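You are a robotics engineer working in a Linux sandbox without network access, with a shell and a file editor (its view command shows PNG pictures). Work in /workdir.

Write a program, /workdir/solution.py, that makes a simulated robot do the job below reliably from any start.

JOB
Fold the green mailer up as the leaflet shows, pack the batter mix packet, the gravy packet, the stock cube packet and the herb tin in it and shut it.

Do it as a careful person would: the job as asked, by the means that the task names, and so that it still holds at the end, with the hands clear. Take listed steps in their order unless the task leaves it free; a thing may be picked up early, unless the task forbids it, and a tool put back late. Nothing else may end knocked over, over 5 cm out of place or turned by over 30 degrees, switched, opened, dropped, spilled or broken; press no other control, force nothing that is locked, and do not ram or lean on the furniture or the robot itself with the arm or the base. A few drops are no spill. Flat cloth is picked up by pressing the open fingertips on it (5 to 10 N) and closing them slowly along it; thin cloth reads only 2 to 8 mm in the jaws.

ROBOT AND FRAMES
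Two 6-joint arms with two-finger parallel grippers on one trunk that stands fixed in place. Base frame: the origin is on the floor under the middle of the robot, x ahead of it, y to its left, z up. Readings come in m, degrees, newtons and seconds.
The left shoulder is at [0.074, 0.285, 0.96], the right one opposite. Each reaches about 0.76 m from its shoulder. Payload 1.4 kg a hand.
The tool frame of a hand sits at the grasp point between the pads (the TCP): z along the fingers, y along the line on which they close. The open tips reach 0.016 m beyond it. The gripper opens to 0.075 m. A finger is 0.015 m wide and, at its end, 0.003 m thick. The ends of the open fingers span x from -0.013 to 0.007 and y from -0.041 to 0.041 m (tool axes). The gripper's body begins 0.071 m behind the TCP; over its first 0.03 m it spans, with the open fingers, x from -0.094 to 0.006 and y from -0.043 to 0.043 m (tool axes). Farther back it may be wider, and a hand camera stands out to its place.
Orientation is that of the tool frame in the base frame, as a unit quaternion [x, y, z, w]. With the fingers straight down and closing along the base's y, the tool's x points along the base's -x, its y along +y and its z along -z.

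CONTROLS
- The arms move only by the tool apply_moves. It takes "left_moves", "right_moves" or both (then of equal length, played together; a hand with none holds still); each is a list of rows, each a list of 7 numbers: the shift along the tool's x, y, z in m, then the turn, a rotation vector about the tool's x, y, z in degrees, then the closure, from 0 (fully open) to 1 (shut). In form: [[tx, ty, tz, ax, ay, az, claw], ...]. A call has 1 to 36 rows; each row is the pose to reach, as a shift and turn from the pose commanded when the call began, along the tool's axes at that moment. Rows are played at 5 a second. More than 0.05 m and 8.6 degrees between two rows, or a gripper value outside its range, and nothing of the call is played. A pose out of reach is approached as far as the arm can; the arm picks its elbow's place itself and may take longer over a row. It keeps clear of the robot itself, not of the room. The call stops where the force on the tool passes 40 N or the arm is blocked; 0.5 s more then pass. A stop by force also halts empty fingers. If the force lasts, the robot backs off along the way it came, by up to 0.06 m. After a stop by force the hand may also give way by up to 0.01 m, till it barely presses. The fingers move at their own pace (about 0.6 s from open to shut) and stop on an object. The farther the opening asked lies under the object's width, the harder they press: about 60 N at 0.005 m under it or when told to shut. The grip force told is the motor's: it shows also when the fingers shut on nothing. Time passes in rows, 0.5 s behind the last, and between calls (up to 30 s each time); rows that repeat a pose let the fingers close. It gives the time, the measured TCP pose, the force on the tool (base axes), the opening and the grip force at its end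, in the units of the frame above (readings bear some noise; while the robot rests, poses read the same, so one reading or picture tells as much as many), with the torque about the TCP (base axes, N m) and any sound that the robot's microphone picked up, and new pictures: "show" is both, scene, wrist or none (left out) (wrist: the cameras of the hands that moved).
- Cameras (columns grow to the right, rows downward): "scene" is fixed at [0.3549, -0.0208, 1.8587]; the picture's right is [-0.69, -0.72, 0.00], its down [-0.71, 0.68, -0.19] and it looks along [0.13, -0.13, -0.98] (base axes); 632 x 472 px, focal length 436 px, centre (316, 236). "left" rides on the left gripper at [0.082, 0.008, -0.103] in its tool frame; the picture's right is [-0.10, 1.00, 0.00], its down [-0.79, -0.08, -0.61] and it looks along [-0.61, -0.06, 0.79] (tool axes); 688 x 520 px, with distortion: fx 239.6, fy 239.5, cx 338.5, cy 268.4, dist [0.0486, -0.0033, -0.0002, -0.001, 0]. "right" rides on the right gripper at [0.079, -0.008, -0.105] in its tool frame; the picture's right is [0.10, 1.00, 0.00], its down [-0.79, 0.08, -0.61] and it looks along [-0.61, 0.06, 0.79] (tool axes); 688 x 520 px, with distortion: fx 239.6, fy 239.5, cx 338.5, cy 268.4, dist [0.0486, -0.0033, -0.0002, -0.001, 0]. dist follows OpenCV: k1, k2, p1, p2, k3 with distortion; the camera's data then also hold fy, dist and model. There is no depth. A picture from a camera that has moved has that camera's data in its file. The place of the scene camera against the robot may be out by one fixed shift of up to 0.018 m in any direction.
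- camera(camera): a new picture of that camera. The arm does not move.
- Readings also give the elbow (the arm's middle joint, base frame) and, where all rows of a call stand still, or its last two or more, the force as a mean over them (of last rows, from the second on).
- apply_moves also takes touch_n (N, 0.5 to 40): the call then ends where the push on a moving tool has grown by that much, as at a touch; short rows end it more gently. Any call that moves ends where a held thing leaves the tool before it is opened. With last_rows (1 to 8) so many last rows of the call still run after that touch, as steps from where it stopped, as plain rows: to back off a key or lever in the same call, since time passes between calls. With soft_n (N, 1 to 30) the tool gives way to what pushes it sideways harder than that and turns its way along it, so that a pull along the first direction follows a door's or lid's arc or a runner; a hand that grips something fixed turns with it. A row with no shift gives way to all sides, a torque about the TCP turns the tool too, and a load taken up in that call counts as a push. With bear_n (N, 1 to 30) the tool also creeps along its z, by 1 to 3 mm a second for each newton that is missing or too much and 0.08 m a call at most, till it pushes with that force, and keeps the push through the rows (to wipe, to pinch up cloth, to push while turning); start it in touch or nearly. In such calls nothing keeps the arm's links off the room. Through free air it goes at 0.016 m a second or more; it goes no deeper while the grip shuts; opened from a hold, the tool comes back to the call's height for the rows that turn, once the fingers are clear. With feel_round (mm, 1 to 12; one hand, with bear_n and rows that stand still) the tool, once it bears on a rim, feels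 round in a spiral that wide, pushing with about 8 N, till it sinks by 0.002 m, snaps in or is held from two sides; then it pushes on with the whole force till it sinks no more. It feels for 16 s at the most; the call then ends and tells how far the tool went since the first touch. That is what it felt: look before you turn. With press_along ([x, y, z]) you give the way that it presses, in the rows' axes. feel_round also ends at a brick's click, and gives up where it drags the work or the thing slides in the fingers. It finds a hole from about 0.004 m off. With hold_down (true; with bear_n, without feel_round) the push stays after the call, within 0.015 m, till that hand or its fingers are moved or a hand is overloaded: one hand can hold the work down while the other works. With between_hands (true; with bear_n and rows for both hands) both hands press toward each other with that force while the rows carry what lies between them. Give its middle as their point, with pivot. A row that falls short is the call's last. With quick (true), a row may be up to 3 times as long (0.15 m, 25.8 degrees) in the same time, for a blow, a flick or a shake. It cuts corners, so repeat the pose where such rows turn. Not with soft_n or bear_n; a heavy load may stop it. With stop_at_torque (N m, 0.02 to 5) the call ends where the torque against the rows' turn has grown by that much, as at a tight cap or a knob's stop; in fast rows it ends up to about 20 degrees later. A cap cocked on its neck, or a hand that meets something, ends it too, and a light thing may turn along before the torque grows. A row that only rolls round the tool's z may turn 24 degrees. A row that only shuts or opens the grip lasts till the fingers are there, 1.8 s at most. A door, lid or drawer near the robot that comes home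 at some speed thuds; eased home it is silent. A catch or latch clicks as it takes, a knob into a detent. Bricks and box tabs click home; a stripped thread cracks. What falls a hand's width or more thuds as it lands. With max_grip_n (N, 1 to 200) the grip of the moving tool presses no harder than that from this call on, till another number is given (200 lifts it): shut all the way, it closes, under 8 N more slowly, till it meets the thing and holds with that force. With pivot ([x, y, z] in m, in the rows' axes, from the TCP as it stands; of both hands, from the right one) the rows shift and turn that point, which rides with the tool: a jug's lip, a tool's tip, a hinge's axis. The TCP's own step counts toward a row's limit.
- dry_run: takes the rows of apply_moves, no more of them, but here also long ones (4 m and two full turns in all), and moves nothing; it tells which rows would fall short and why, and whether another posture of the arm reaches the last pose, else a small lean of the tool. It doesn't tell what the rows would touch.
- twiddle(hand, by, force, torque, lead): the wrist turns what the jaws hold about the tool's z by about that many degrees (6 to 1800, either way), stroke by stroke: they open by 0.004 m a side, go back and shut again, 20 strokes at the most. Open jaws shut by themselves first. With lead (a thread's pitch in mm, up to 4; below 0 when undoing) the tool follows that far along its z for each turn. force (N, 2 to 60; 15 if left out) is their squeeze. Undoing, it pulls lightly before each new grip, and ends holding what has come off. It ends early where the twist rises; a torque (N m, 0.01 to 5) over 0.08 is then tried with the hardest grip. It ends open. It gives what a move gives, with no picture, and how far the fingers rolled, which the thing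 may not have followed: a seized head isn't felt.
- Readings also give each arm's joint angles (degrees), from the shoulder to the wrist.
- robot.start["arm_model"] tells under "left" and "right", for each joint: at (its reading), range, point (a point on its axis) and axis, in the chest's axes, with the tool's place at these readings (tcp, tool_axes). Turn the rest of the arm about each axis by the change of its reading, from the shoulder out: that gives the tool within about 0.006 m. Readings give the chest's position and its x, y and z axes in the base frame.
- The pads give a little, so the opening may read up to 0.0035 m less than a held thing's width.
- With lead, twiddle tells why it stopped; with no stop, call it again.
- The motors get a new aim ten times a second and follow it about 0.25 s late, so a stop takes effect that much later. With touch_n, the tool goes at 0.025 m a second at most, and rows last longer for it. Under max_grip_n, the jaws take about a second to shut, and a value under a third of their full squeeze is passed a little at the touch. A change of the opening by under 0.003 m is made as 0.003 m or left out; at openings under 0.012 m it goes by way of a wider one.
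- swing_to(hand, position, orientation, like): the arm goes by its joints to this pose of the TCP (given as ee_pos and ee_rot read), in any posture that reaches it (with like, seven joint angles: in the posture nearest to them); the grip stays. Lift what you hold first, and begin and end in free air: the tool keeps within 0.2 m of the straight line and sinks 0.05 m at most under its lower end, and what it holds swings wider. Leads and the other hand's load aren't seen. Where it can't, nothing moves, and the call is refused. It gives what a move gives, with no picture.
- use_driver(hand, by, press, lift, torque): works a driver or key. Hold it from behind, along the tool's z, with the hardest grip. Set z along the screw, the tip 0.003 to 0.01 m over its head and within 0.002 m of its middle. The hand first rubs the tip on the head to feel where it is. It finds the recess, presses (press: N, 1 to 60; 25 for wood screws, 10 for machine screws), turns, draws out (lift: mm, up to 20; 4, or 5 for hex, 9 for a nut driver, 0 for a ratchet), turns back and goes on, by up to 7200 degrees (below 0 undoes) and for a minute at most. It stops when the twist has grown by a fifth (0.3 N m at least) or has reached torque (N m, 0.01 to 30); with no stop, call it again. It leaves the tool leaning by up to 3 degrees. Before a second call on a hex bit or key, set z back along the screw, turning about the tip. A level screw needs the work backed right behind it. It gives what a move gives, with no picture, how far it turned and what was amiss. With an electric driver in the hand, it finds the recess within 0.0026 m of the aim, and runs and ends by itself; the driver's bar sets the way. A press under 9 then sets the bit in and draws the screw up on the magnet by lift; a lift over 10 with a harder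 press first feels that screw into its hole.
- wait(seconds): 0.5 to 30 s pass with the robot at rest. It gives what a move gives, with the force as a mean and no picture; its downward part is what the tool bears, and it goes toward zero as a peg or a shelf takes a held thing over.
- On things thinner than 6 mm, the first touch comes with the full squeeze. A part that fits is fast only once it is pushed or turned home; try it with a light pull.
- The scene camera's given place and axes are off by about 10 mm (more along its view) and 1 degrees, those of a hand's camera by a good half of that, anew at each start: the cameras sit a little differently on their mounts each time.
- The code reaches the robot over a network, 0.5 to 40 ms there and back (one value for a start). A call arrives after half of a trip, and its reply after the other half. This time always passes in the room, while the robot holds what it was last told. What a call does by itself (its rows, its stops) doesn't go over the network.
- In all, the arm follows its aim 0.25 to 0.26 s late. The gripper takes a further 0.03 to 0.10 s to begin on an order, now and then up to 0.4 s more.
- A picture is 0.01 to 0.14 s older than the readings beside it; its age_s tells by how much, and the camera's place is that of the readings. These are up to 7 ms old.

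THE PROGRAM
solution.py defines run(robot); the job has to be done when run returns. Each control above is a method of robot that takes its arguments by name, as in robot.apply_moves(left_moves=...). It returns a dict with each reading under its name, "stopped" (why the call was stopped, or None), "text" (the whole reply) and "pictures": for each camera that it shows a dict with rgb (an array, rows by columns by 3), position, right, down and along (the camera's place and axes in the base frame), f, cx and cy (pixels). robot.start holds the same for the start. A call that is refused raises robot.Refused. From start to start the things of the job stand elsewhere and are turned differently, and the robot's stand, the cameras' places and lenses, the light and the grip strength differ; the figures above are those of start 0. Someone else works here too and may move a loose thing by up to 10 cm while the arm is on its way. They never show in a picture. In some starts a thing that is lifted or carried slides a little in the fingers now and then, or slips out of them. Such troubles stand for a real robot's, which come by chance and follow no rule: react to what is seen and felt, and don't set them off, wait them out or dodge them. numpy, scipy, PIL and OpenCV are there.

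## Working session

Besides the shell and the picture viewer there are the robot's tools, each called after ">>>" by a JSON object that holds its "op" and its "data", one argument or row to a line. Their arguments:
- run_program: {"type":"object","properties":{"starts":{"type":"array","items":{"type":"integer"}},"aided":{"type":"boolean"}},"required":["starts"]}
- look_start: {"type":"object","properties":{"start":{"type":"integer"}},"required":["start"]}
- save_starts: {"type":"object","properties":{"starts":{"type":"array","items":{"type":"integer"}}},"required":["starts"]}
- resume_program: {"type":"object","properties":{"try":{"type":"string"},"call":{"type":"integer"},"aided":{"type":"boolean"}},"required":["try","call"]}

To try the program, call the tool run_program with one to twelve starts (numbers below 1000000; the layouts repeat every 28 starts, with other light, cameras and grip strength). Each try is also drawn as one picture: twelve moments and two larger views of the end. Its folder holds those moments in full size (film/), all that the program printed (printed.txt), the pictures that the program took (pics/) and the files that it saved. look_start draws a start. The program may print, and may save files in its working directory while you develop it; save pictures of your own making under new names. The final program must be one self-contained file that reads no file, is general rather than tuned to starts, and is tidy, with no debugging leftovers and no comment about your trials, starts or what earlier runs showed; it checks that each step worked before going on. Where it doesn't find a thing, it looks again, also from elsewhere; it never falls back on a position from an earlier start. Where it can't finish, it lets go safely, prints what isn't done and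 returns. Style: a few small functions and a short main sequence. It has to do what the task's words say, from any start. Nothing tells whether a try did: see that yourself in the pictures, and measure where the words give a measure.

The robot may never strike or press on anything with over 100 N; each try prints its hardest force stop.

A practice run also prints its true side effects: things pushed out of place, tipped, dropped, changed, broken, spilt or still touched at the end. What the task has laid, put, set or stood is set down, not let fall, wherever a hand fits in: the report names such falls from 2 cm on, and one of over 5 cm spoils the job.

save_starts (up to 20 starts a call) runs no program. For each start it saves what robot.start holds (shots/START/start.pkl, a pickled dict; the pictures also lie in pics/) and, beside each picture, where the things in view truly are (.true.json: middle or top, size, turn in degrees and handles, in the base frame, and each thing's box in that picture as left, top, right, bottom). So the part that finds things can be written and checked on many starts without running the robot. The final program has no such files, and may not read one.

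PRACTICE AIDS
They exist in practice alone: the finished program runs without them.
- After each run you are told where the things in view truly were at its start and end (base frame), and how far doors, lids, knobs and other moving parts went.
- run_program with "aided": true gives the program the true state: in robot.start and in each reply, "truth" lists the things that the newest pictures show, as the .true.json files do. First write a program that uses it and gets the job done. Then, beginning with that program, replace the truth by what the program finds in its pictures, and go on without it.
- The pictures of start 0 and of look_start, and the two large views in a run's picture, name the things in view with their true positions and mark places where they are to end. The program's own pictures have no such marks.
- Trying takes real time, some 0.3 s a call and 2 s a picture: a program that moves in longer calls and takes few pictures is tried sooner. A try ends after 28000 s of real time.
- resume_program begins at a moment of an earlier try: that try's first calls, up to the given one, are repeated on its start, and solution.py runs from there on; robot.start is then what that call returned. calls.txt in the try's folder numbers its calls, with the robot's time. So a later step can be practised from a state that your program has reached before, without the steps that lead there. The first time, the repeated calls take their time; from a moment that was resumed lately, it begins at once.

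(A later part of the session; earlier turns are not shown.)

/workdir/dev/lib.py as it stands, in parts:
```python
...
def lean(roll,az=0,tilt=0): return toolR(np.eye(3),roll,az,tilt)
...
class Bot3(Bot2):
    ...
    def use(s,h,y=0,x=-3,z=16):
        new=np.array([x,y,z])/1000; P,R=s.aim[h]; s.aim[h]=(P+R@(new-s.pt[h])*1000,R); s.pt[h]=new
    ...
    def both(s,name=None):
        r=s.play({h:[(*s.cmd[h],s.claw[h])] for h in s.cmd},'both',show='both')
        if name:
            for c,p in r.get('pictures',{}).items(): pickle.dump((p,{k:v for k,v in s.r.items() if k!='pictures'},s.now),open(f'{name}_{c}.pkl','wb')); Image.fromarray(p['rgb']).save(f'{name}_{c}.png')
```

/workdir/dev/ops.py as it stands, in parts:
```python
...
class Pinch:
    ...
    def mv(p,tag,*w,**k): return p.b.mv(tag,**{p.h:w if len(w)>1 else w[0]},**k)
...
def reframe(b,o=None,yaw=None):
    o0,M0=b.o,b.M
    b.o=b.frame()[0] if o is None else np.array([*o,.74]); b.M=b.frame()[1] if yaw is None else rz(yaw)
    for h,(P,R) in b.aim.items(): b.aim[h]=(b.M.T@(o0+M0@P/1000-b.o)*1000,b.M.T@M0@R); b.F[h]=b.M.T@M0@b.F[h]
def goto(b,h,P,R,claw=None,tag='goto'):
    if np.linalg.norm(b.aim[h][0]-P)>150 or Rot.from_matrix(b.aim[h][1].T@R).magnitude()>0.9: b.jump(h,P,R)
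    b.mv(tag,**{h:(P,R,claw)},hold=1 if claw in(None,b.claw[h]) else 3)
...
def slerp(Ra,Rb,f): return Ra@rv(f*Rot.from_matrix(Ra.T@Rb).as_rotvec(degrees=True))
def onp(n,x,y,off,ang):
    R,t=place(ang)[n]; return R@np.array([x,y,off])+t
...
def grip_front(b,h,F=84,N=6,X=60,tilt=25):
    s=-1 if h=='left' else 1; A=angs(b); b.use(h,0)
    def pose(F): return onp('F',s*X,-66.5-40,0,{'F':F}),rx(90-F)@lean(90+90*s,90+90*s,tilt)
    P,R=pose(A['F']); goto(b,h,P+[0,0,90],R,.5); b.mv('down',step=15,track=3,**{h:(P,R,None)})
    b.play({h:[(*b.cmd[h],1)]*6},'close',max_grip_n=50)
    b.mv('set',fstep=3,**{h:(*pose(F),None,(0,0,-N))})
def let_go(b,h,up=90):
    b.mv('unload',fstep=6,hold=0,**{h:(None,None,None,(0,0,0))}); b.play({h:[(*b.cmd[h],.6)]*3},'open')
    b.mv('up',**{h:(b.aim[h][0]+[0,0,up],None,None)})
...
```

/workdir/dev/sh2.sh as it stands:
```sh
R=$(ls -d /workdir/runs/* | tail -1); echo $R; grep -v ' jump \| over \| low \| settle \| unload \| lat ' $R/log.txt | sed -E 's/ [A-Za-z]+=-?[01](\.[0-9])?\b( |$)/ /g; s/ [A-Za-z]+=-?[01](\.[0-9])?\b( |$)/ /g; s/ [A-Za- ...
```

>>> {"op": "run_program", "data": {
  "starts": [0,2,3,5,6,12,28,33],
  "aided": true
}}

```text
start 0: the program ran to its end; ended at 57 s after 25 calls; force stops 0; side effects: none; picture: runs/080_start0/film.png
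truly, at the start (base frame, m): green mailer middle [0.436, 0.118, 0.741], turned -87.0 degrees; batter mix packet middle [0.554, -0.396, 0.755], turned -133.0 degrees; green mailer inside top [0.44, 0.118, 0.743], turned -87.0 degrees; gravy packet middle [0.502, -0.343, 0.754], turned -138.0 degrees; stock cube packet middle [0.45, -0.29, 0.753], turned -134.0 degrees; herb tin middle [0.399, -0.238, 0.754], turned -139.0 degrees; green mailer right front ear middle [0.345, -0.021, 0.741], turned to -0.0 degrees (shut 90.0, open 0.0); green mailer front wall middle [0.337, 0.113, 0.741], turned to 0.0 degrees (shut 90.0, open 0.0); green mailer right outer wall middle [0.443, -0.023, 0.741], turned to 0.0 degrees (shut 90.0, open 0.0); green mailer right wall top middle [0.445, -0.059, 0.741], turned to 0.0 degrees (shut 90.0, open 0.0); green mailer right inner wall middle [0.446, -0.094, 0.741], turned to 0.0 degrees (shut 90.0, open 0.0); green mailer left front ear middle [0.332, 0.248, 0.741], turned to -0.0 degrees (shut 90.0, open 0.0); green mailer right back ear middle [0.54, -0.012, 0.741], turned to 0.0 degrees (shut 90.0, open 0.0); green mailer left outer wall middle [0.429, 0.259, 0.741], turned to 0.0 degrees (shut 90.0, open 0.0); green mailer back wall middle [0.535, 0.123, 0.741], turned to -0.0 degrees (shut 90.0, open 0.0); green mailer left wall top middle [0.428, 0.295, 0.741], turned to 0.0 degrees (shut 90.0, open 0.0)
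truly, at the end (base frame, m): green mailer middle [0.44, 0.133, 0.742], turned -89.0 degrees; batter mix packet middle [0.554, -0.396, 0.755], turned -133.0 degrees; green mailer inside top [0.444, 0.133, 0.743], turned -89.0 degrees; gravy packet middle [0.502, -0.343, 0.754], turned -138.0 degrees; stock cube packet middle [0.45, -0.29, 0.753], turned -134.0 degrees; herb tin middle [0.399, -0.238, 0.754], turned -139.0 degrees; green mailer right front ear middle [0.345, -0.004, 0.745], turned to 5.9 degrees (shut 90.0, open 0.0); green mailer right outer wall middle [0.442, -0.008, 0.742], turned to 0.0 degrees (shut 90.0, open 0.0); green mailer right wall top middle [0.443, -0.044, 0.742], turned to -0.0 degrees (shut 90.0, open 0.0); green mailer right inner wall middle [0.444, -0.079, 0.742], turned to 0.0 degrees (shut 90.0, open 0.0); green mailer front wall middle [0.341, 0.131, 0.742], turned to -0.0 degrees (shut 90.0, open 0.0); green mailer right back ear middle [0.54, 0.0, 0.742], turned to 0.0 degrees (shut 90.0, open 0.0); green mailer back wall middle [0.539, 0.135, 0.742], turned to -0.0 degrees (shut 90.0, open 0.0); green mailer left front ear middle [0.34, 0.266, 0.742], turned to 0.0 degrees (shut 90.0, open 0.0); green mailer right lid wing middle [0.64, 0.015, 0.742], turned to 0.0 degrees (shut 90.0, open 0.0); green mailer left outer wall middle [0.437, 0.274, 0.742], turned to -0.0 degrees (shut 90.0, open 0.0)
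truly, parts that move: green mailer right front ear turns from 90 (shut) to 0 (open) degrees: -0 at the start, -0 to 17.5 on the way, 5.9 at the end; green mailer front wall turns from 90 (shut) to 0 (open) degrees: 0 at the start, 0 to 0 on the way, -0 at the end; green mailer right outer wall turns from 90 (shut) to 0 (open) degrees: 0 at the start, 0 to 0 on the way, 0 at the end; green mailer right wall top turns from 90 (shut) to 0 (open) degrees: 0 at the start, 0 to 0 on the way, -0 at the end; green mailer right inner wall turns from 90 (shut) to 0 (open) degrees: 0 at the start, 0 to 0 on the way, 0 at the end; green mailer left front ear turns from 90 (shut) to 0 (open) degrees: -0 at the start, -0 to -0 on the way, 0 at the end; green mailer right back ear turns from 90 (shut) to 0 (open) degrees: 0 at the start, 0 to 0 on the way, 0 at the end; green mailer left outer wall turns from 90 (shut) to 0 (open) degrees: 0 at the start, 0 to 0 on the way, -0 at the end

start 2: the program ran to its end; ended at 56 s after 25 calls; force stops 0; side effects: none; picture: runs/080_start2/film.png
truly, at the start (base frame, m): green mailer middle [0.401, 0.178, 0.741], turned -127.0 degrees; batter mix packet middle [0.578, -0.393, 0.755], turned -154.0 degrees; green mailer inside top [0.404, 0.176, 0.743], turned -127.0 degrees; gravy packet middle [0.548, -0.325, 0.754], turned -159.0 degrees; stock cube packet middle [0.519, -0.257, 0.753], turned -155.0 degrees; herb tin middle [0.49, -0.189, 0.754], turned -160.0 degrees; green mailer right wall top middle [0.295, 0.037, 0.741], turned to 0.0 degrees (shut 90.0, open 0.0); green mailer right inner wall middle [0.274, 0.008, 0.741], turned to 0.0 degrees (shut 90.0, open 0.0); green mailer right outer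 wall middle [0.317, 0.065, 0.741], turned to 0.0 degrees (shut 90.0, open 0.0); green mailer right front ear middle [0.242, 0.129, 0.741], turned to -0.0 degrees (shut 90.0, open 0.0); green mailer right back ear middle [0.399, 0.012, 0.741], turned to 0.0 degrees (shut 90.0, open 0.0); green mailer front wall middle [0.322, 0.237, 0.741], turned to 0.0 degrees (shut 90.0, open 0.0); green mailer back wall middle [0.48, 0.119, 0.741], turned to -0.0 degrees (shut 90.0, open 0.0); green mailer right lid wing middle [0.487, -0.037, 0.741], turned to 0.0 degrees (shut 90.0, open 0.0); green mailer lid middle [0.558, 0.061, 0.741], turned to 0.0 degrees (shut 90.0, open 0.0); green mailer left outer wall middle [0.485, 0.292, 0.741], turned to 0.0 degrees (shut 90.0, open 0.0)
truly, at the end (base frame, m): green mailer middle [0.385, 0.165, 0.742], turned -125.0 degrees; batter mix packet middle [0.578, -0.393, 0.755], turned -154.0 degrees; green mailer inside top [0.388, 0.163, 0.743], turned -125.0 degrees; gravy packet middle [0.548, -0.325, 0.754], turned -159.0 degrees; stock cube packet middle [0.519, -0.257, 0.753], turned -155.0 degrees; herb tin middle [0.49, -0.189, 0.754], turned -160.0 degrees; green mailer left front ear middle [0.382, 0.329, 0.754], turned to 24.2 degrees (shut 90.0, open 0.0); green mailer left outer wall middle [0.466, 0.28, 0.742], turned to 0.0 degrees (shut 90.0, open 0.0); green mailer left wall top middle [0.487, 0.309, 0.742], turned to -0.0 degrees (shut 90.0, open 0.0); green mailer left inner wall middle [0.508, 0.338, 0.742], turned to -0.0 degrees (shut 90.0, open 0.0); green mailer front wall middle [0.304, 0.222, 0.742], turned to -0.4 degrees (shut 90.0, open 0.0); green mailer left back ear middle [0.542, 0.218, 0.742],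 turned to 0.0 degrees (shut 90.0, open 0.0); green mailer back wall middle [0.465, 0.107, 0.742], turned to 0.1 degrees (shut 90.0, open 0.0); green mailer right front ear middle [0.227, 0.112, 0.742], turned to 0.0 degrees (shut 90.0, open 0.0); green mailer left lid wing middle [0.616, 0.149, 0.742], turned to 0.0 degrees (shut 90.0, open 0.0); green mailer right outer wall middle [0.303, 0.05, 0.742], turned to -0.0 degrees (shut 90.0, open 0.0)
truly, parts that move: green mailer right wall top turns from 90 (shut) to 0 (open) degrees: 0 at the start, 0 to 0 on the way, 0 at the end; green mailer right inner wall turns from 90 (shut) to 0 (open) degrees: 0 at the start, 0 to 0 on the way, 0 at the end; green mailer right outer wall turns from 90 (shut) to 0 (open) degrees: 0 at the start, 0 to 0 on the way, -0 at the end; green mailer right front ear turns from 90 (shut) to 0 (open) degrees: -0 at the start, -0 to -0 on the way, 0 at the end; green mailer right back ear turns from 90 (shut) to 0 (open) degrees: 0 at the start, 0 to 0 on the way, 0 at the end; green mailer front wall turns from 90 (shut) to 0 (open) degrees: 0 at the start, -0.4 to 0 on the way, -0.4 at the end; green mailer back wall turns from 90 (shut) to 0 (open) degrees: -0 at the start, -0 to 0.1 on the way, 0.1 at the end; green mailer right lid wing turns from 90 (shut) to 0 (open) degrees: 0 at the start, 0 to 0 on the way, 0 at the end

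start 3: the program ran to its end; ended at 56 s after 25 calls; force stops 0; side effects: none; picture: runs/080_start3/film.png
truly, at the start (base frame, m): green mailer middle [0.414, 0.246, 0.741], turned -85.0 degrees; batter mix packet middle [0.499, -0.105, 0.755], turned -40.0 degrees; green mailer inside top [0.418, 0.246, 0.743], turned -85.0 degrees; gravy packet middle [0.448, -0.158, 0.754], turned -46.0 degrees; stock cube packet middle [0.397, -0.212, 0.753], turned -41.0 degrees; herb tin middle [0.347, -0.266, 0.754], turned -47.0 degrees; green mailer front wall middle [0.315, 0.237, 0.741], turned to 0.0 degrees (shut 90.0, open 0.0); green mailer right front ear middle [0.328, 0.103, 0.741], turned to -0.0 degrees (shut 90.0, open 0.0); green mailer right outer wall middle [0.426, 0.106, 0.741], turned to 0.0 degrees (shut 90.0, open 0.0); green mailer right wall top middle [0.43, 0.07, 0.741], turned to 0.0 degrees (shut 90.0, open 0.0); green mailer right inner wall middle [0.433, 0.035, 0.741], turned to 0.0 degrees (shut 90.0, open 0.0); green mailer back wall middle [0.512, 0.255, 0.741], turned to -0.0 degrees (shut 90.0, open 0.0); green mailer left front ear middle [0.304, 0.371, 0.741], turned to -0.0 degrees (shut 90.0, open 0.0); green mailer right back ear middle [0.523, 0.12, 0.741], turned to 0.0 degrees (shut 90.0, open 0.0); green mailer left outer wall middle [0.401, 0.386, 0.741], turned to 0.0 degrees (shut 90.0, open 0.0); green mailer left wall top middle [0.398, 0.422, 0.741], turned to 0.0 degrees (shut 90.0, open 0.0)
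truly, at the end (base frame, m): green mailer middle [0.415, 0.259, 0.742], turned -87.0 degrees; batter mix packet middle [0.499, -0.105, 0.755], turned -40.0 degrees; green mailer inside top [0.419, 0.259, 0.743], turned -87.0 degrees; gravy packet middle [0.448, -0.158, 0.754], turned -46.0 degrees; stock cube packet middle [0.397, -0.212, 0.753], turned -41.0 degrees; herb tin middle [0.347, -0.266, 0.754], turned -47.0 degrees; green mailer right front ear middle [0.324, 0.12, 0.743], turned to 3.7 degrees (shut 90.0, open 0.0); green mailer right outer wall middle [0.422, 0.118, 0.742], turned to 0.0 degrees (shut 90.0, open 0.0); green mailer right wall top middle [0.423, 0.083, 0.742], turned to -0.0 degrees (shut 90.0, open 0.0); green mailer right inner wall middle [0.425, 0.047, 0.742], turned to -0.0 degrees (shut 90.0, open 0.0); green mailer front wall middle [0.316, 0.255, 0.741], turned to 0.0 degrees (shut 90.0, open 0.0); green mailer right back ear middle [0.519, 0.129, 0.742], turned to 0.0 degrees (shut 90.0, open 0.0); green mailer back wall middle [0.514, 0.264, 0.742], turned to -0.0 degrees (shut 90.0, open 0.0); green mailer left front ear middle [0.311, 0.389, 0.742], turned to 0.0 degrees (shut 90.0, open 0.0); green mailer right lid wing middle [0.618, 0.147, 0.742], turned to 0.0 degrees (shut 90.0, open 0.0); green mailer left outer wall middle [0.409, 0.4, 0.742], turned to -0.0 degrees (shut 90.0, open 0.0)
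truly, parts that move: green mailer front wall turns from 90 (shut) to 0 (open) degrees: 0 at the start, 0 to 0 on the way, 0 at the end; green mailer right front ear turns from 90 (shut) to 0 (open) degrees: -0 at the start, -0 to 3.7 on the way, 3.7 at the end; green mailer right outer wall turns from 90 (shut) to 0 (open) degrees: 0 at the start, 0 to 0 on the way, 0 at the end; green mailer right wall top turns from 90 (shut) to 0 (open) degrees: 0 at the start, 0 to 0 on the way, -0 at the end; green mailer right inner wall turns from 90 (shut) to 0 (open) degrees: 0 at the start, 0 to 0 on the way, -0 at the end; green mailer back wall turns from 90 (shut) to 0 (open) degrees: -0 at the start, -0 to -0 on the way, -0 at the end; green mailer left front ear turns from 90 (shut) to 0 (open) degrees: -0 at the start, -0 to -0 on the way, 0 at the end; green mailer right back ear turns from 90 (shut) to 0 (open) degrees: 0 at the start, 0 to 0 on the way, 0 at the end

start 5: the program ran to its end; ended at 55 s after 25 calls; force stops 0; side effects: none; picture: runs/080_start5/film.png
truly, at the start (base frame, m): green mailer middle [0.449, 0.132, 0.741], turned -125.0 degrees; batter mix packet middle [0.492, -0.162, 0.755], turned -18.0 degrees; green mailer inside top [0.453, 0.13, 0.743], turned -125.0 degrees; gravy packet middle [0.465, -0.231, 0.754], turned -23.0 degrees; stock cube packet middle [0.438, -0.3, 0.753], turned -19.0 degrees; herb tin middle [0.412, -0.369, 0.754], turned -24.0 degrees; green mailer right front ear middle [0.292, 0.077, 0.741], turned to -0.0 degrees (shut 90.0, open 0.0); small steel tray middle [0.453, -0.263, 0.746], turned -21.0 degrees; green mailer right wall top middle [0.349, -0.014, 0.741], turned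 to 0.0 degrees (shut 90.0, open 0.0); green mailer right outer wall middle [0.369, 0.016, 0.741], turned to 0.0 degrees (shut 90.0, open 0.0); green mailer right inner wall middle [0.329, -0.043, 0.741], turned to 0.0 degrees (shut 90.0, open 0.0); green mailer front wall middle [0.368, 0.188, 0.741], turned to 0.0 degrees (shut 90.0, open 0.0); green mailer right back ear middle [0.453, -0.034, 0.741], turned to 0.0 degrees (shut 90.0, open 0.0); green mailer back wall middle [0.531, 0.076, 0.741], turned to -0.0 degrees (shut 90.0, open 0.0); green mailer right lid wing middle [0.543, -0.08, 0.741], turned to 0.0 degrees (shut 90.0, open 0.0); green mailer left front ear middle [0.445, 0.299, 0.741], turned to -0.0 degrees (shut 90.0, open 0.0)
truly, at the end (base frame, m): green mailer middle [0.441, 0.116, 0.742], turned -123.0 degrees; batter mix packet middle [0.492, -0.162, 0.755], turned -18.0 degrees; green mailer inside top [0.444, 0.114, 0.743], turned -123.0 degrees; gravy packet middle [0.465, -0.231, 0.754], turned -23.0 degrees; stock cube packet middle [0.438, -0.301, 0.753], turned -19.0 degrees; herb tin middle [0.412, -0.37, 0.754], turned -24.0 degrees; green mailer left front ear middle [0.431, 0.28, 0.754], turned to 25.1 degrees (shut 90.0, open 0.0); green mailer left outer wall middle [0.518, 0.234, 0.742], turned to 0.0 degrees (shut 90.0, open 0.0); green mailer left wall top middle [0.537, 0.264, 0.742], turned to 0.0 degrees (shut 90.0, open 0.0); green mailer left inner wall middle [0.557, 0.293, 0.742], turned to 0.0 degrees (shut 90.0, open 0.0); green mailer front wall middle [0.358, 0.17, 0.742], turned to -0.0 degrees (shut 90.0, open 0.0); green mailer left back ear middle [0.596, 0.175, 0.742], turned to 0.0 degrees (shut 90.0,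 open 0.0); small steel tray middle [0.453, -0.263, 0.746], turned -21.0 degrees; green mailer back wall middle [0.524, 0.062, 0.742], turned to -0.0 degrees (shut 90.0, open 0.0); green mailer right front ear middle [0.285, 0.056, 0.742], turned to 0.0 degrees (shut 90.0, open 0.0); green mailer left lid wing middle [0.673, 0.109, 0.742], turned to 0.0 degrees (shut 90.0, open 0.0)
truly, parts that move: green mailer right front ear turns from 90 (shut) to 0 (open) degrees: -0 at the start, -0 to -0 on the way, 0 at the end; green mailer right wall top turns from 90 (shut) to 0 (open) degrees: 0 at the start, 0 to 0 on the way, 0 at the end; green mailer right outer wall turns from 90 (shut) to 0 (open) degrees: 0 at the start, 0 to 0 on the way, -0 at the end; green mailer right inner wall turns from 90 (shut) to 0 (open) degrees: 0 at the start, 0 to 0 on the way, 0 at the end; green mailer front wall turns from 90 (shut) to 0 (open) degrees: 0 at the start, 0 to 0 on the way, -0 at the end; green mailer right back ear turns from 90 (shut) to 0 (open) degrees: 0 at the start, 0 to 0 on the way, 0 at the end; green mailer back wall turns from 90 (shut) to 0 (open) degrees: -0 at the start, -0 to -0 on the way, -0 at the end; green mailer right lid wing turns from 90 (shut) to 0 (open) degrees: 0 at the start, 0 to 0 on the way, 0 at the end

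start 6: the program ran to its end; ended at 56 s after 25 calls; force stops 0; side effects: none; picture: runs/080_start6/film.png
truly, at the start (base frame, m): green mailer middle [0.395, 0.168, 0.741], turned -118.0 degrees; batter mix packet middle [0.295, -0.181, 0.755], turned 42.0 degrees; green mailer inside top [0.399, 0.167, 0.743], turned -118.0 degrees; gravy packet middle [0.341, -0.239, 0.754], turned 37.0 degrees; stock cube packet middle [0.388, -0.296, 0.753], turned 41.0 degrees; herb tin middle [0.434, -0.354, 0.754], turned 36.0 degrees; green mailer right front ear middle [0.246, 0.095, 0.741], turned to -0.0 degrees (shut 90.0, open 0.0); green mailer right wall top middle [0.313, 0.012, 0.741], turned to 0.0 degrees (shut 90.0, open 0.0); green mailer right outer wall middle [0.329, 0.044, 0.741], turned to 0.0 degrees (shut 90.0, open 0.0); green mailer right inner wall middle [0.296, -0.019, 0.741], turned to 0.0 degrees (shut 90.0, open 0.0); green mailer right back ear middle [0.419, 0.003, 0.741], turned to 0.0 degrees (shut 90.0, open 0.0); small steel tray middle [0.363, -0.265, 0.746], turned 39.0 degrees; green mailer front wall middle [0.308, 0.214, 0.741], turned to 0.0 degrees (shut 90.0, open 0.0); green mailer back wall middle [0.483, 0.122, 0.741], turned to -0.0 degrees (shut 90.0, open 0.0); green mailer right lid wing middle [0.513, -0.031, 0.741], turned to 0.0 degrees (shut 90.0, open 0.0); green mailer lid middle [0.569, 0.077, 0.741], turned to 0.0 degrees (shut 90.0, open 0.0)
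truly, at the end (base frame, m): green mailer middle [0.401, 0.19, 0.742], turned -117.0 degrees; batter mix packet middle [0.295, -0.181, 0.755], turned 42.0 degrees; green mailer inside top [0.405, 0.188, 0.743], turned -117.0 degrees; gravy packet middle [0.341, -0.239, 0.754], turned 37.0 degrees; stock cube packet middle [0.388, -0.296, 0.753], turned 41.0 degrees; herb tin middle [0.434, -0.354, 0.754], turned 36.0 degrees; green mailer right back ear middle [0.427, 0.025, 0.742], turned to 1.0 degrees (shut 90.0, open 0.0); green mailer right outer wall middle [0.337, 0.064, 0.742], turned to 0.0 degrees (shut 90.0, open 0.0); green mailer right wall top middle [0.321, 0.032, 0.742], turned to 0.0 degrees (shut 90.0, open 0.0); green mailer right lid wing middle [0.522, -0.008, 0.742], turned to 0.1 degrees (shut 90.0, open 0.0); green mailer right inner wall middle [0.305, 0.001, 0.742], turned to 0.0 degrees (shut 90.0, open 0.0); green mailer back wall middle [0.489, 0.145, 0.742], turned to -0.0 degrees (shut 90.0, open 0.0); green mailer lid middle [0.576, 0.101, 0.742], turned to 0.0 degrees (shut 90.0, open 0.0); green mailer right front ear middle [0.253, 0.114, 0.742], turned to 0.0 degrees (shut 90.0, open 0.0); green mailer front wall middle [0.313, 0.235, 0.742], turned to -0.0 degrees (shut 90.0, open 0.0); green mailer tuck flap middle [0.66, 0.058, 0.741], turned to -0.0 degrees (shut 90.0, open 0.0)
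truly, parts that move: green mailer right front ear turns from 90 (shut) to 0 (open) degrees: -0 at the start, -0 to -0 on the way, 0 at the end; green mailer right wall top turns from 90 (shut) to 0 (open) degrees: 0 at the start, 0 to 0 on the way, 0 at the end; green mailer right outer wall turns from 90 (shut) to 0 (open) degrees: 0 at the start, 0 to 0 on the way, 0 at the end; green mailer right inner wall turns from 90 (shut) to 0 (open) degrees: 0 at the start, 0 to 0 on the way, 0 at the end; green mailer right back ear turns from 90 (shut) to 0 (open) degrees: 0 at the start, 0 to 1.7 on the way, 1 at the end; green mailer front wall turns from 90 (shut) to 0 (open) degrees: 0 at the start, 0 to 0 on the way, -0 at the end; green mailer back wall turns from 90 (shut) to 0 (open) degrees: -0 at the start, -0 to -0 on the way, -0 at the end; green mailer right lid wing turns from 90 (shut) to 0 (open) degrees: 0 at the start, 0 to 0.1 on the way, 0.1 at the end

start 12: the program ran to its end; ended at 56 s after 25 calls; force stops 0; side effects: none; picture: runs/080_start12/film.png
truly, at the start (base frame, m): green mailer middle [0.46, 0.295, 0.741], turned -121.0 degrees; batter mix packet middle [0.398, -0.112, 0.755], turned 111.0 degrees; green mailer inside top [0.464, 0.292, 0.743], turned -121.0 degrees; gravy packet middle [0.468, -0.089, 0.754], turned 106.0 degrees; stock cube packet middle [0.539, -0.066, 0.753], turned 110.0 degrees; herb tin middle [0.609, -0.043, 0.754], turned 105.0 degrees; green mailer right front ear middle [0.307, 0.229, 0.741], turned to -0.0 degrees (shut 90.0, open 0.0); green mailer right outer wall middle [0.388, 0.174, 0.741], turned to 0.0 degrees (shut 90.0, open 0.0); green mailer right wall top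 middle [0.369, 0.143, 0.741], turned to 0.0 degrees (shut 90.0, open 0.0); green mailer front wall middle [0.375, 0.345, 0.741], turned to 0.0 degrees (shut 90.0, open 0.0); green mailer right inner wall middle [0.351, 0.112, 0.741], turned to 0.0 degrees (shut 90.0, open 0.0); green mailer right back ear middle [0.475, 0.129, 0.741], turned to 0.0 degrees (shut 90.0, open 0.0); green mailer back wall middle [0.545, 0.244, 0.741], turned to -0.0 degrees (shut 90.0, open 0.0); green mailer left front ear middle [0.446, 0.46, 0.741], turned to -0.0 degrees (shut 90.0, open 0.0); green mailer left outer wall middle [0.533, 0.416, 0.741], turned to 0.0 degrees (shut 90.0, open 0.0); green mailer right lid wing middle [0.568, 0.089, 0.741], turned to 0.0 degrees (shut 90.0, open 0.0)
truly, at the end (base frame, m): green mailer middle [0.453, 0.274, 0.742], turned -118.0 degrees; batter mix packet middle [0.398, -0.112, 0.755], turned 111.0 degrees; green mailer inside top [0.456, 0.272, 0.743], turned -118.0 degrees; gravy packet middle [0.468, -0.089, 0.754], turned 106.0 degrees; stock cube packet middle [0.539, -0.067, 0.753], turned 110.0 degrees; herb tin middle [0.609, -0.044, 0.754], turned 105.0 degrees; green mailer left front ear middle [0.428, 0.436, 0.755], turned to 26.0 degrees (shut 90.0, open 0.0); green mailer left outer wall middle [0.519, 0.398, 0.742], turned to 0.0 degrees (shut 90.0, open 0.0); green mailer left wall top middle [0.536, 0.43, 0.742], turned to -0.0 degrees (shut 90.0, open 0.0); green mailer left inner wall middle [0.552, 0.461, 0.742], turned to -0.0 degrees (shut 90.0, open 0.0); green mailer front wall middle [0.366, 0.32, 0.742], turned to -0.0 degrees (shut 90.0, open 0.0); green mailer left back ear middle [0.602, 0.347, 0.742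], turned to 0.0 degrees (shut 90.0, open 0.0); green mailer back wall middle [0.54, 0.227, 0.742], turned to -0.0 degrees (shut 90.0, open 0.0); green mailer right front ear middle [0.303, 0.2, 0.742], turned to 0.0 degrees (shut 90.0, open 0.0); green mailer left lid wing middle [0.684, 0.288, 0.742], turned to 0.0 degrees (shut 90.0, open 0.0); green mailer right outer wall middle [0.387, 0.149, 0.742], turned to -0.0 degrees (shut 90.0, open 0.0)
truly, parts that move: green mailer right front ear turns from 90 (shut) to 0 (open) degrees: -0 at the start, -0 to -0 on the way, 0 at the end; green mailer right outer wall turns from 90 (shut) to 0 (open) degrees: 0 at the start, 0 to 0 on the way, -0 at the end; green mailer right wall top turns from 90 (shut) to 0 (open) degrees: 0 at the start, 0 to 0 on the way, 0 at the end; green mailer front wall turns from 90 (shut) to 0 (open) degrees: 0 at the start, 0 to 0 on the way, -0 at the end; green mailer right inner wall turns from 90 (shut) to 0 (open) degrees: 0 at the start, 0 to 0 on the way, 0 at the end; green mailer right back ear turns from 90 (shut) to 0 (open) degrees: 0 at the start, 0 to 0 on the way, 0 at the end; green mailer back wall turns from 90 (shut) to 0 (open) degrees: -0 at the start, -0 to -0 on the way, -0 at the end; green mailer left front ear turns from 90 (shut) to 0 (open) degrees: -0 at the start, -0 to 51.6 on the way, 26 at the end

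start 28: the program ran to its end; ended at 56 s after 25 calls; force stops 0; side effects: none; picture: runs/080_start28/film.png
truly, at the start (base frame, m): green mailer middle [0.436, 0.118, 0.741], turned -87.0 degrees; batter mix packet middle [0.554, -0.396, 0.755], turned -133.0 degrees; green mailer inside top [0.44, 0.118, 0.743], turned -87.0 degrees; gravy packet middle [0.502, -0.343, 0.754], turned -138.0 degrees; stock cube packet middle [0.45, -0.29, 0.753], turned -134.0 degrees; herb tin middle [0.399, -0.238, 0.754], turned -139.0 degrees; green mailer front wall middle [0.337, 0.113, 0.741], turned to 0.0 degrees (shut 90.0, open 0.0); green mailer right front ear middle [0.345, -0.021, 0.741], turned to -0.0 degrees (shut 90.0, open 0.0); green mailer right outer wall middle [0.443, -0.023, 0.741], turned to 0.0 degrees (shut 90.0, open 0.0); green mailer left front ear middle [0.332, 0.248, 0.741], turned to -0.0 degrees (shut 90.0, open 0.0); green mailer right wall top middle [0.445, -0.059, 0.741], turned to 0.0 degrees (shut 90.0, open 0.0); green mailer right inner wall middle [0.446, -0.094, 0.741], turned to 0.0 degrees (shut 90.0, open 0.0); green mailer left outer wall middle [0.429, 0.259, 0.741], turned to 0.0 degrees (shut 90.0, open 0.0); green mailer back wall middle [0.535, 0.123, 0.741], turned to -0.0 degrees (shut 90.0, open 0.0); green mailer right back ear middle [0.54, -0.012, 0.741], turned to 0.0 degrees (shut 90.0, open 0.0); green mailer left wall top middle [0.428, 0.295, 0.741], turned to 0.0 degrees (shut 90.0, open 0.0)
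truly, at the end (base frame, m): green mailer middle [0.436, 0.13, 0.742], turned -89.0 degrees; batter mix packet middle [0.554, -0.396, 0.755], turned -133.0 degrees; green mailer inside top [0.44, 0.13, 0.743], turned -89.0 degrees; gravy packet middle [0.502, -0.343, 0.754], turned -138.0 degrees; stock cube packet middle [0.45, -0.29, 0.753], turned -134.0 degrees; herb tin middle [0.399, -0.238, 0.754], turned -139.0 degrees; green mailer right front ear middle [0.341, -0.007, 0.742], turned to 0.2 degrees (shut 90.0, open 0.0); green mailer right outer wall middle [0.439, -0.011, 0.742], turned to 0.0 degrees (shut 90.0, open 0.0); green mailer right wall top middle [0.44, -0.047, 0.742], turned to 0.0 degrees (shut 90.0, open 0.0); green mailer right inner wall middle [0.44, -0.082, 0.742], turned to 0.0 degrees (shut 90.0, open 0.0); green mailer front wall middle [0.338, 0.128, 0.742], turned to 0.0 degrees (shut 90.0, open 0.0); green mailer right back ear middle [0.537, -0.003, 0.742], turned to 0.0 degrees (shut 90.0, open 0.0); green mailer back wall middle [0.535, 0.132, 0.742], turned to -0.0 degrees (shut 90.0, open 0.0); green mailer left front ear middle [0.336, 0.263, 0.742], turned to 0.0 degrees (shut 90.0, open 0.0); green mailer right lid wing middle [0.636, 0.012, 0.742], turned to 0.0 degrees (shut 90.0, open 0.0); green mailer left outer wall middle [0.434, 0.271, 0.742], turned to -0.0 degrees (shut 90.0, open 0.0)
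truly, parts that move: green mailer front wall turns from 90 (shut) to 0 (open) degrees: 0 at the start, 0 to 0 on the way, 0 at the end; green mailer right front ear turns from 90 (shut) to 0 (open) degrees: -0 at the start, -0 to 0.3 on the way, 0.2 at the end; green mailer right outer wall turns from 90 (shut) to 0 (open) degrees: 0 at the start, 0 to 0 on the way, 0 at the end; green mailer left front ear turns from 90 (shut) to 0 (open) degrees: -0 at the start, -0 to -0 on the way, 0 at the end; green mailer right wall top turns from 90 (shut) to 0 (open) degrees: 0 at the start, 0 to 0 on the way, 0 at the end; green mailer right inner wall turns from 90 (shut) to 0 (open) degrees: 0 at the start, 0 to 0 on the way, 0 at the end; green mailer left outer wall turns from 90 (shut) to 0 (open) degrees: 0 at the start, 0 to 0 on the way, -0 at the end; green mailer back wall turns from 90 (shut) to 0 (open) degrees: -0 at the start, -0 to -0 on the way, -0 at the end

start 33: the program ran to its end; ended at 56 s after 25 calls; force stops 0; side effects: none; picture: runs/080_start33/film.png
truly, at the start (base frame, m): green mailer middle [0.449, 0.132, 0.741], turned -125.0 degrees; batter mix packet middle [0.492, -0.162, 0.755], turned -18.0 degrees; green mailer inside top [0.453, 0.13, 0.743], turned -125.0 degrees; gravy packet middle [0.465, -0.231, 0.754], turned -23.0 degrees; stock cube packet middle [0.438, -0.3, 0.753], turned -19.0 degrees; herb tin middle [0.412, -0.369, 0.754], turned -24.0 degrees; green mailer right front ear middle [0.292, 0.077, 0.741], turned to -0.0 degrees (shut 90.0, open 0.0); green mailer right outer wall middle [0.369, 0.016, 0.741], turned to 0.0 degrees (shut 90.0, open 0.0); green mailer front wall middle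 [0.368, 0.188, 0.741], turned to 0.0 degrees (shut 90.0, open 0.0); green mailer right wall top middle [0.349, -0.014, 0.741], turned to 0.0 degrees (shut 90.0, open 0.0); small steel tray middle [0.453, -0.263, 0.746], turned -21.0 degrees; green mailer right inner wall middle [0.329, -0.043, 0.741], turned to 0.0 degrees (shut 90.0, open 0.0); green mailer right back ear middle [0.453, -0.034, 0.741], turned to 0.0 degrees (shut 90.0, open 0.0); green mailer back wall middle [0.531, 0.076, 0.741], turned to -0.0 degrees (shut 90.0, open 0.0); green mailer left front ear middle [0.445, 0.299, 0.741], turned to -0.0 degrees (shut 90.0, open 0.0); green mailer right lid wing middle [0.543, -0.08, 0.741], turned to 0.0 degrees (shut 90.0, open 0.0)
truly, at the end (base frame, m): green mailer middle [0.433, 0.095, 0.742], turned -116.0 degrees; batter mix packet middle [0.492, -0.162, 0.755], turned -18.0 degrees; green mailer inside top [0.437, 0.093, 0.743], turned -116.0 degrees; gravy packet middle [0.465, -0.231, 0.754], turned -23.0 degrees; stock cube packet middle [0.438, -0.301, 0.753], turned -19.0 degrees; herb tin middle [0.412, -0.37, 0.754], turned -24.0 degrees; green mailer left front ear middle [0.406, 0.259, 0.741], turned to -0.0 degrees (shut 90.0, open 0.0); green mailer left outer wall middle [0.496, 0.221, 0.742], turned to 0.0 degrees (shut 90.0, open 0.0); green mailer left wall top middle [0.512, 0.253, 0.742], turned to -0.0 degrees (shut 90.0, open 0.0); green mailer left inner wall middle [0.528, 0.285, 0.742], turned to -0.0 degrees (shut 90.0, open 0.0); green mailer front wall middle [0.345, 0.139, 0.741], turned to 0.0 degrees (shut 90.0, open 0.0); green mailer left back ear middle [0.581, 0.172, 0.742], turned to 0.0 degrees (shut 90.0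, open 0.0); green mailer right inner wall middle [0.339, -0.095, 0.742], turned to 0.0 degrees (shut 90.0, open 0.0); small steel tray middle [0.453, -0.263, 0.746], turned -21.0 degrees; green mailer right wall top middle [0.355, -0.064, 0.742], turned to 0.0 degrees (shut 90.0, open 0.0); green mailer back wall middle [0.522, 0.051, 0.742], turned to -0.0 degrees (shut 90.0, open 0.0)
truly, parts that move: green mailer right front ear turns from 90 (shut) to 0 (open) degrees: -0 at the start, -0 to -0 on the way, 0 at the end; green mailer right outer wall turns from 90 (shut) to 0 (open) degrees: 0 at the start, 0 to 0 on the way, 0 at the end; green mailer front wall turns from 90 (shut) to 0 (open) degrees: 0 at the start, 0 to 0 on the way, 0 at the end; green mailer right wall top turns from 90 (shut) to 0 (open) degrees: 0 at the start, 0 to 0 on the way, 0 at the end; green mailer right inner wall turns from 90 (shut) to 0 (open) degrees: 0 at the start, 0 to 0 on the way, 0 at the end; green mailer right back ear turns from 90 (shut) to 0 (open) degrees: 0 at the start, 0 to 0 on the way, 0 at the end; green mailer back wall turns from 90 (shut) to 0 (open) degrees: -0 at the start, -0 to -0 on the way, -0 at the end; green mailer left front ear turns from 90 (shut) to 0 (open) degrees: -0 at the start, -0 to -0 on the way, -0 at the end
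```

```bash
cd /workdir; for R in $(ls -d runs/* | tail -8); do echo $R; grep 'close\|rot48\|pic\|EXC' $R/log.txt | sed -E 's/ [A-Za-z]+=-?0\.[0-9]//g; s/\| l\(.*\) g/ g/' | cut -c1-120 | tr '\n' ';'; echo; done
```

```text
runs/080_start0
#11 close  g71 | M(-9 4 2 y-1 t0)  ;#15 rot48.0  g8 | M(-15 6 2 y-2 t0) RFe=5.9  ;#16 pic left  | RFe=5.9;#18 pic left  | RFe=5.9;#23 pic left  | RFe=5.9;#25 pic left  | RFe=5.9;
runs/080_start12
#11 close  g60 | M(16 6 2 y3 t0) LFe=1.8  ;#15 rot48.0  g56 | M(22 5 2 y3 t0) LFe=51.5  ;#16 pic left  | LFe=51.5;#18 pic left  | LFe=51.6;#23 pic left  | LFe=26;#25 pic left  | LFe=26;
runs/080_start2
#11 close  g58 | M(14 5 2 y2 t0) LFe=1.6  ;#15 rot48.0  g57 | M(29 -2 2 y0 t0) LFe=49.5  ;#16 pic left  | LFe=49.5;#18 pic left  | LFe=49.5;#23 pic left  | LFe=24.2;#25 pic left  | LFe=24.2;
runs/080_start28
#11 close  g73 | M(-4 1 2 y-1 t0)  ;#15 rot48.0  g0 | M(-11 1 2 y-2 t0)  ;#16 pic left  |;#18 pic left  |;#23 pic left  |;#25 pic left  |;
runs/080_start3
#11 close  g74 | M(-12 4 2 y-2 t0)   ;#15 rot48.0  g0 | M(-13 3 2 y-2 t0) RFe=3.6  ;#16 pic left  | RFe=3.6;#18 pic left  | RFe=3.7;#23 pic left  | RFe=3.7;#25 pic left  | RFe=3.7;
runs/080_start33
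#11 close  g0 | M(11 3 2 y2 t0)   ;#15 rot48.0  g0 | M(36 12 2 y7 t0)   ;#16 pic left  | ;#18 pic left  | ;#23 pic left  | ;#25 pic left  | ;
runs/080_start5
#11 close  g59 | M(12 6 2 y2 t0) LFe=2  ;#15 rot48.0  g57 | M(19 4 2 y2 t0) LFe=50.5  ;#16 pic left  | LFe=50.5;#18 pic left  | LFe=50.5;#23 pic left  | LFe=25.1;#25 pic left  | LFe=25.1;
runs/080_start6
#11 close  g67 | M(-14 -1 2 y1 t0)  ;#15 rot48.0  g0 | M(-17 -1 2 y1 t0)   ;#16 pic left  | ;#18 pic left  | ;#23 pic left  | RBe=1;#25 pic left  | RBe=1;
```

```bash
cd /workdir; cat >> dev/ops.py <<'EOF'
def wing(b,s,W1=155,d=45,u=70,back=18):
    n='RL'[s<0]+'W'; h='left' if s<0 else 'right'; W=[]
    o0,o1=((110,15,38),(140,80,42)) if s<0 else ((90,180,42),(55,115,42))
    for a in np.linspace(-25,W1,13):
        L=np.interp(a,[0,25,90,W1],[0,6,0,-back])
        W.append((onp(n,s*(96.5+d),131+u,-5,{'B':89,'Lid':L,n:a}),slerp(lean(*o0),lean(*o1),max(0,a-30)/(W1-30)),1))
    b.use(h,0); P,R,_=W[0]; goto(b,h,P+[s*55,-60,20],R,1)
    b.mv('pre',step=20,**{h:[(P+[s*45,0,15],None,None),W[0]]})
    for a,c in((1,4),(4,6),(6,9),(9,11),(11,13)): b.mv(f'wing{c}',step=12,turn=8,track=2,hold=0,**{h:W[a:c]})
    b.both('wm%d'%s)
    b.mv('back',step=20,turn=8,hold=0,**{h:W[-2:6:-1]+[(W[7][0]+[s*50,-20,20],None,None)]})
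EOF
cat > solution.py <<'EOF'
import sys,time; sys.path.insert(0,'/workdir/dev')
from ops import *
@guard
def run(robot):
    b=Bot3(robot,'/workdir/runs/079_start21/st/465.pkl'); reframe(b); b.A0=dict(F=90)
    grip_front(b,'right',F=90,X=78,tilt=35,N=12)
    wing(b,-1); b.both('w1'); let_go(b,'right'); b.mv(right=((200,-40,150),lean(90,180,40),1)); reframe(b)
    grip_front(b,'left',F=90,X=78,tilt=35,N=12)
    wing(b,1); b.both('w2')
EOF
python3 dev/mock.py 21 /workdir/runs/079_start21/st/r465.pkl; grep -A1 'IK!\|EXC\|GAP\|PLAT' /tmp/mock/log.txt | cut -c1-150 | head -20
```

```text
mock done 50 calls 55 s
```

>>> {"op": "resume_program", "data": {
  "try": "079_start21",
  "call": 465,
  "aided": true
}}

```text
start 21: the program ran to its end; ended at 743 s after 50 calls; force stops 0; side effects: kit box front is still touched; picture: runs/081_start21/film.png
truly, at the start (base frame, m): green mailer middle [0.414, 0.092, 0.741], turned -101.0 degrees; batter mix packet middle [0.533, -0.244, 0.755], turned -33.0 degrees; green mailer inside top [0.418, 0.091, 0.743], turned -101.0 degrees; gravy packet middle [0.489, -0.304, 0.754], turned -38.0 degrees; stock cube packet middle [0.445, -0.363, 0.753], turned -34.0 degrees; herb tin middle [0.401, -0.423, 0.754], turned -39.0 degrees; green mailer right front ear middle [0.291, -0.021, 0.741], turned to -0.0 degrees (shut 90.0, open 0.0); green mailer front wall middle [0.317, 0.112, 0.741], turned to 0.0 degrees (shut 90.0, open 0.0); green mailer right outer wall middle [0.386, -0.046, 0.741], turned to 0.0 degrees (shut 90.0, open 0.0); green mailer right wall top middle [0.378, -0.081, 0.741], turned to 0.0 degrees (shut 90.0, open 0.0); green mailer right inner wall middle [0.371, -0.116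, 0.741], turned to 0.0 degrees (shut 90.0, open 0.0); green mailer right back ear middle [0.483, -0.06, 0.741], turned to 0.0 degrees (shut 90.0, open 0.0); small steel tray middle [0.469, -0.331, 0.746], turned -36.0 degrees; green mailer left front ear middle [0.345, 0.243, 0.741], turned to -0.0 degrees (shut 90.0, open 0.0); green mailer back wall middle [0.511, 0.072, 0.741], turned to -0.0 degrees (shut 90.0, open 0.0); green mailer left outer wall middle [0.442, 0.23, 0.741], turned to 0.0 degrees (shut 90.0, open 0.0)
truly, at the end (base frame, m): green mailer middle [0.383, 0.156, 0.742], turned -90.0 degrees; batter mix packet middle [0.533, -0.244, 0.755], turned -33.0 degrees; green mailer inside top [0.387, 0.156, 0.743], turned -90.0 degrees; gravy packet middle [0.489, -0.304, 0.754], turned -38.0 degrees; stock cube packet middle [0.445, -0.363, 0.753], turned -34.0 degrees; herb tin middle [0.401, -0.423, 0.754], turned -39.0 degrees; green mailer left inner wall middle [0.383, 0.257, 0.775], turned to 97.0 degrees (shut 90.0, open 0.0); green mailer left wall top middle [0.383, 0.261, 0.807], turned to 82.4 degrees (shut 90.0, open 0.0); green mailer left outer wall middle [0.383, 0.264, 0.774], turned to 89.6 degrees (shut 90.0, open 0.0); green mailer front wall middle [0.317, 0.155, 0.774], turned to 89.7 degrees (shut 90.0, open 0.0); green mailer right lid wing middle [0.453, 0.034, 0.873], turned to -0.1 degrees (shut 90.0, open 0.0); green mailer left back ear middle [0.42, 0.261, 0.773], turned to 89.6 degrees (shut 90.0, open 0.0); green mailer right wall top middle [0.384, 0.05, 0.807], turned to 81.6 degrees (shut 90.0, open 0.0); green mailer right outer wall middle [0.384, 0.047, 0.774], turned to 89.6 degrees (shut 90.0, open 0.0); green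 mailer left lid wing middle [0.428, 0.255, 0.874], turned to 83.8 degrees (shut 90.0, open 0.0); green mailer right inner wall middle [0.384, 0.054, 0.775], turned to 97.7 degrees (shut 90.0, open 0.0)
truly, parts that move: green mailer right front ear turns from 90 (shut) to 0 (open) degrees: -0 at the start, -0 to 89.6 on the way, 89.6 at the end; green mailer front wall turns from 90 (shut) to 0 (open) degrees: 0 at the start, 0 to 91.1 on the way, 89.7 at the end; green mailer right outer wall turns from 90 (shut) to 0 (open) degrees: 0 at the start, 0 to 89.7 on the way, 89.6 at the end; green mailer right wall top turns from 90 (shut) to 0 (open) degrees: 0 at the start, 0 to 81.6 on the way, 81.6 at the end; green mailer right inner wall turns from 90 (shut) to 0 (open) degrees: 0 at the start, 0 to 99 on the way, 97.7 at the end; green mailer right back ear turns from 90 (shut) to 0 (open) degrees: 0 at the start, 0 to 89.6 on the way, 89.6 at the end; green mailer left front ear turns from 90 (shut) to 0 (open) degrees: -0 at the start, -0 to 90 on the way, 89.6 at the end; green mailer back wall turns from 90 (shut) to 0 (open) degrees: -0 at the start, -0 to 89.5 on the way, 89.3 at the end
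```

```bash
cd /workdir; cat > dev/sh3.sh <<'EOF'
bash /workdir/dev/sh2.sh ${1:-60} | sed -E 's/ [A-Za-z]+=-?0\.[0-9]//g; s/ [RL](Fe|Be|O|T|I)=[0-9.]+//g'
EOF
bash dev/sh3.sh
```

```text
/workdir/runs/081_start21
#466 goto | r(80 -66.4 126.2) e(2 0 -5) F(-1 2 0) g37 | M(0 0 1 y-0 t0) F=90 LW=-3.4  
#469 down | r(71 -63.3 46.6) e(-7 3 5) F(-1 0 2) g37 | M(0 0 1 y-0 t0) F=90 B=89.4 LW=-3.4  
#470 close | r(71 -64.3 44.5) e(-7 2 3) F(0 0 3) g3 | M(2 3 2 y1 t0) F=90 B=89.5 LW=-3.4  
#471 set | r(74 -66.9 41.1) e(-4 0 0) F(-1 0 17) g3 | M(2 3 2 y1 t1) F=90 B=89.5 LW=-3.4  
#473 goto | l(-189 30.2 157.3) e(1 -2 2) F(1 -3 -1) g0 | M(2 3 2 y1 t1) F=89.9 B=89.5 LW=-3.4  
#474 pre | l(-135 91.9 131.9) e(0 -1 -4) F(-2 3 -1) g0 | M(2 3 2 y1 t0) F=89.9 LW=-2.5  
#477 wing4 | l(-142 54.5 135.5) e(-2 2 0) F(-1 2 -1) g0 | M(2 3 3 y1 t1) F=90.4 LW=17.9  
#479 wing6 | l(-133 33.7 138.3) e(-4 1 4) F(-3 3 1) g0 | M(2 2 3 y1 t1) F=90.4 LW=35.7  
#481 wing9 | l(-98 21.6 134.4) e(-1 -4 -3) F(-3 1 0) g0 | M(2 2 3 y1 t1) F=90.4 LW=89.8  
#483 wing11 | l(-73 37.7 139.5) e(2 -4 -3) F(-1 2 -1) g0 | M(3 3 2 y1 t0) F=89.5 Lid=-2.3 LW=125.6  
#485 wing13 | l(-55 64.5 138.3) e(3 -4 -2) F(-1 -1 0) g0 | M(3 4 2 y-0 t0) F=89.3 Lid=-6.5 LW=156.2  
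#486 both | l(-56 66.1 139.1) e(2 -2 -1) F(-2 -2 1) g0 | r(74 -66.7 41.1) e(-4 0 0) F(-2 0 14) g3 | M(3 4 2 y-0 t0) F=89.3 Lid=-6.6 LW=156.2  
#487 back | l(-160 5.8 152.4) e(-1 1 -4) F(0 1 -1) g0 | M(3 4 2 y-0 t0) F=89.3 B=89 LW=83.9  
#488 both | l(-158 2.4 152.7) e(1 -2 -3) F(-1 2 -1) g0 | r(74 -66.7 41.1) e(-4 0 0) F(-1 -1 15) g3 | M(3 4 2 y-0 t0) F=89.3 LW=83.9  
   SHORT! ["right: row 1 (row 1: the arm can't take that pose from this posture; short by 0.0 m and 4.0 degrees)"]
#490 open | r(70 -64.3 45.4) e(0 0 0) F(0 0 -1) g30 | M(3 4 1 y-0 t0) F=89.3 LW=83.9  
#491 up | r(84 -72.5 115.9) e(14 -8 -20) F(0 0 -1) g30 | M(7 2 1 y1 t0) F=89.3 LW=83.9  
#492  | r(215 -45.3 130.7) e(15 -5 -19) F(-1 2 1) g0 | M(7 2 1 y1 t0) LW=83.9  
#494 goto | l(-81 -62.5 130.1) e(-3 4 -1) F(0 2 -1) g38 | M(0 0 1 y0 t0) F=89.3 LW=83.9  
#497 down | l(-74 -64.6 43.0) e(4 2 1) F(1 -1 4) g38 | M(-3 -2 2 y-1 t0) F=89.4 B=89.2 LW=83.8  
#498 close | l(-75 -65.9 40.7) e(3 1 -1) F(0 1 3) g2 | M(-5 2 2 y-1 t1) F=89.6 B=89.3 LW=83.8  
#499 set | l(-76 -65.8 40.2) e(2 1 -1) F(0 0 13) g2 | M(-5 2 2 y-1 t0) F=89.7 B=89.3 LW=83.8  
#500 goto | r(205 22.9 133.0) e(15 -10 -23) F(0 -2 0) g0 | M(-5 2 2 y-1 t0) F=89.7 LW=83.8  
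#501 pre | r(149 80.6 114.2) e(14 -12 -21) F(2 -3 0) g0 | M(-5 2 2 y-1 t0) F=89.7  
#504 wing4 | r(148 36.0 117.5) e(8 -16 -18) F(-1 2 -1) g0 | M(-6 2 2 y-1 t0) F=89.7  
#506 wing6 | r(138 11.7 116.4) e(9 -21 -18) F(-1 2 0) g0 | M(-6 2 2 y-1 t0) F=89.7  
#508 wing9 | r(106 10.7 118.9) e(9 -15 -19) F(-2 1 0) g0 | M(-6 2 2 y-1 t0) F=89.7  
#510 wing11 | r(91 25.7 115.4) e(16 -16 -27) F(2 -1 -1) g0 | M(-6 2 2 y-1 t0) F=89.7  
#512 wing13 | r(79 45.2 103.6) e(21 -23 -36) F(2 -1 0) g0 | M(-6 2 2 y-1 t0) F=89.7  
#513 both | l(-76 -65.8 40.2) e(2 1 -1) F(0 -1 12) g2 | r(80 46.9 104.0) e(22 -21 -36) F(3 -2 0) g0 | M(-6 2 2 y-1 t0) F=89.7  
#514 back | r(175 -0.2 140.3) e(16 -4 -16) F(-1 2 0) g0 | M(-6 2 2 y-1 t0) F=89.7 LW=83.8  
#515 both | l(-76 -65.8 40.2) e(2 1 -1) F(0 -2 13) g2 | r(175 -1.7 139.8) e(16 -6 -16) F(-1 1 0) g0 | M(-6 2 2 y-1 t0) F=89.7 LW=83.8  
```

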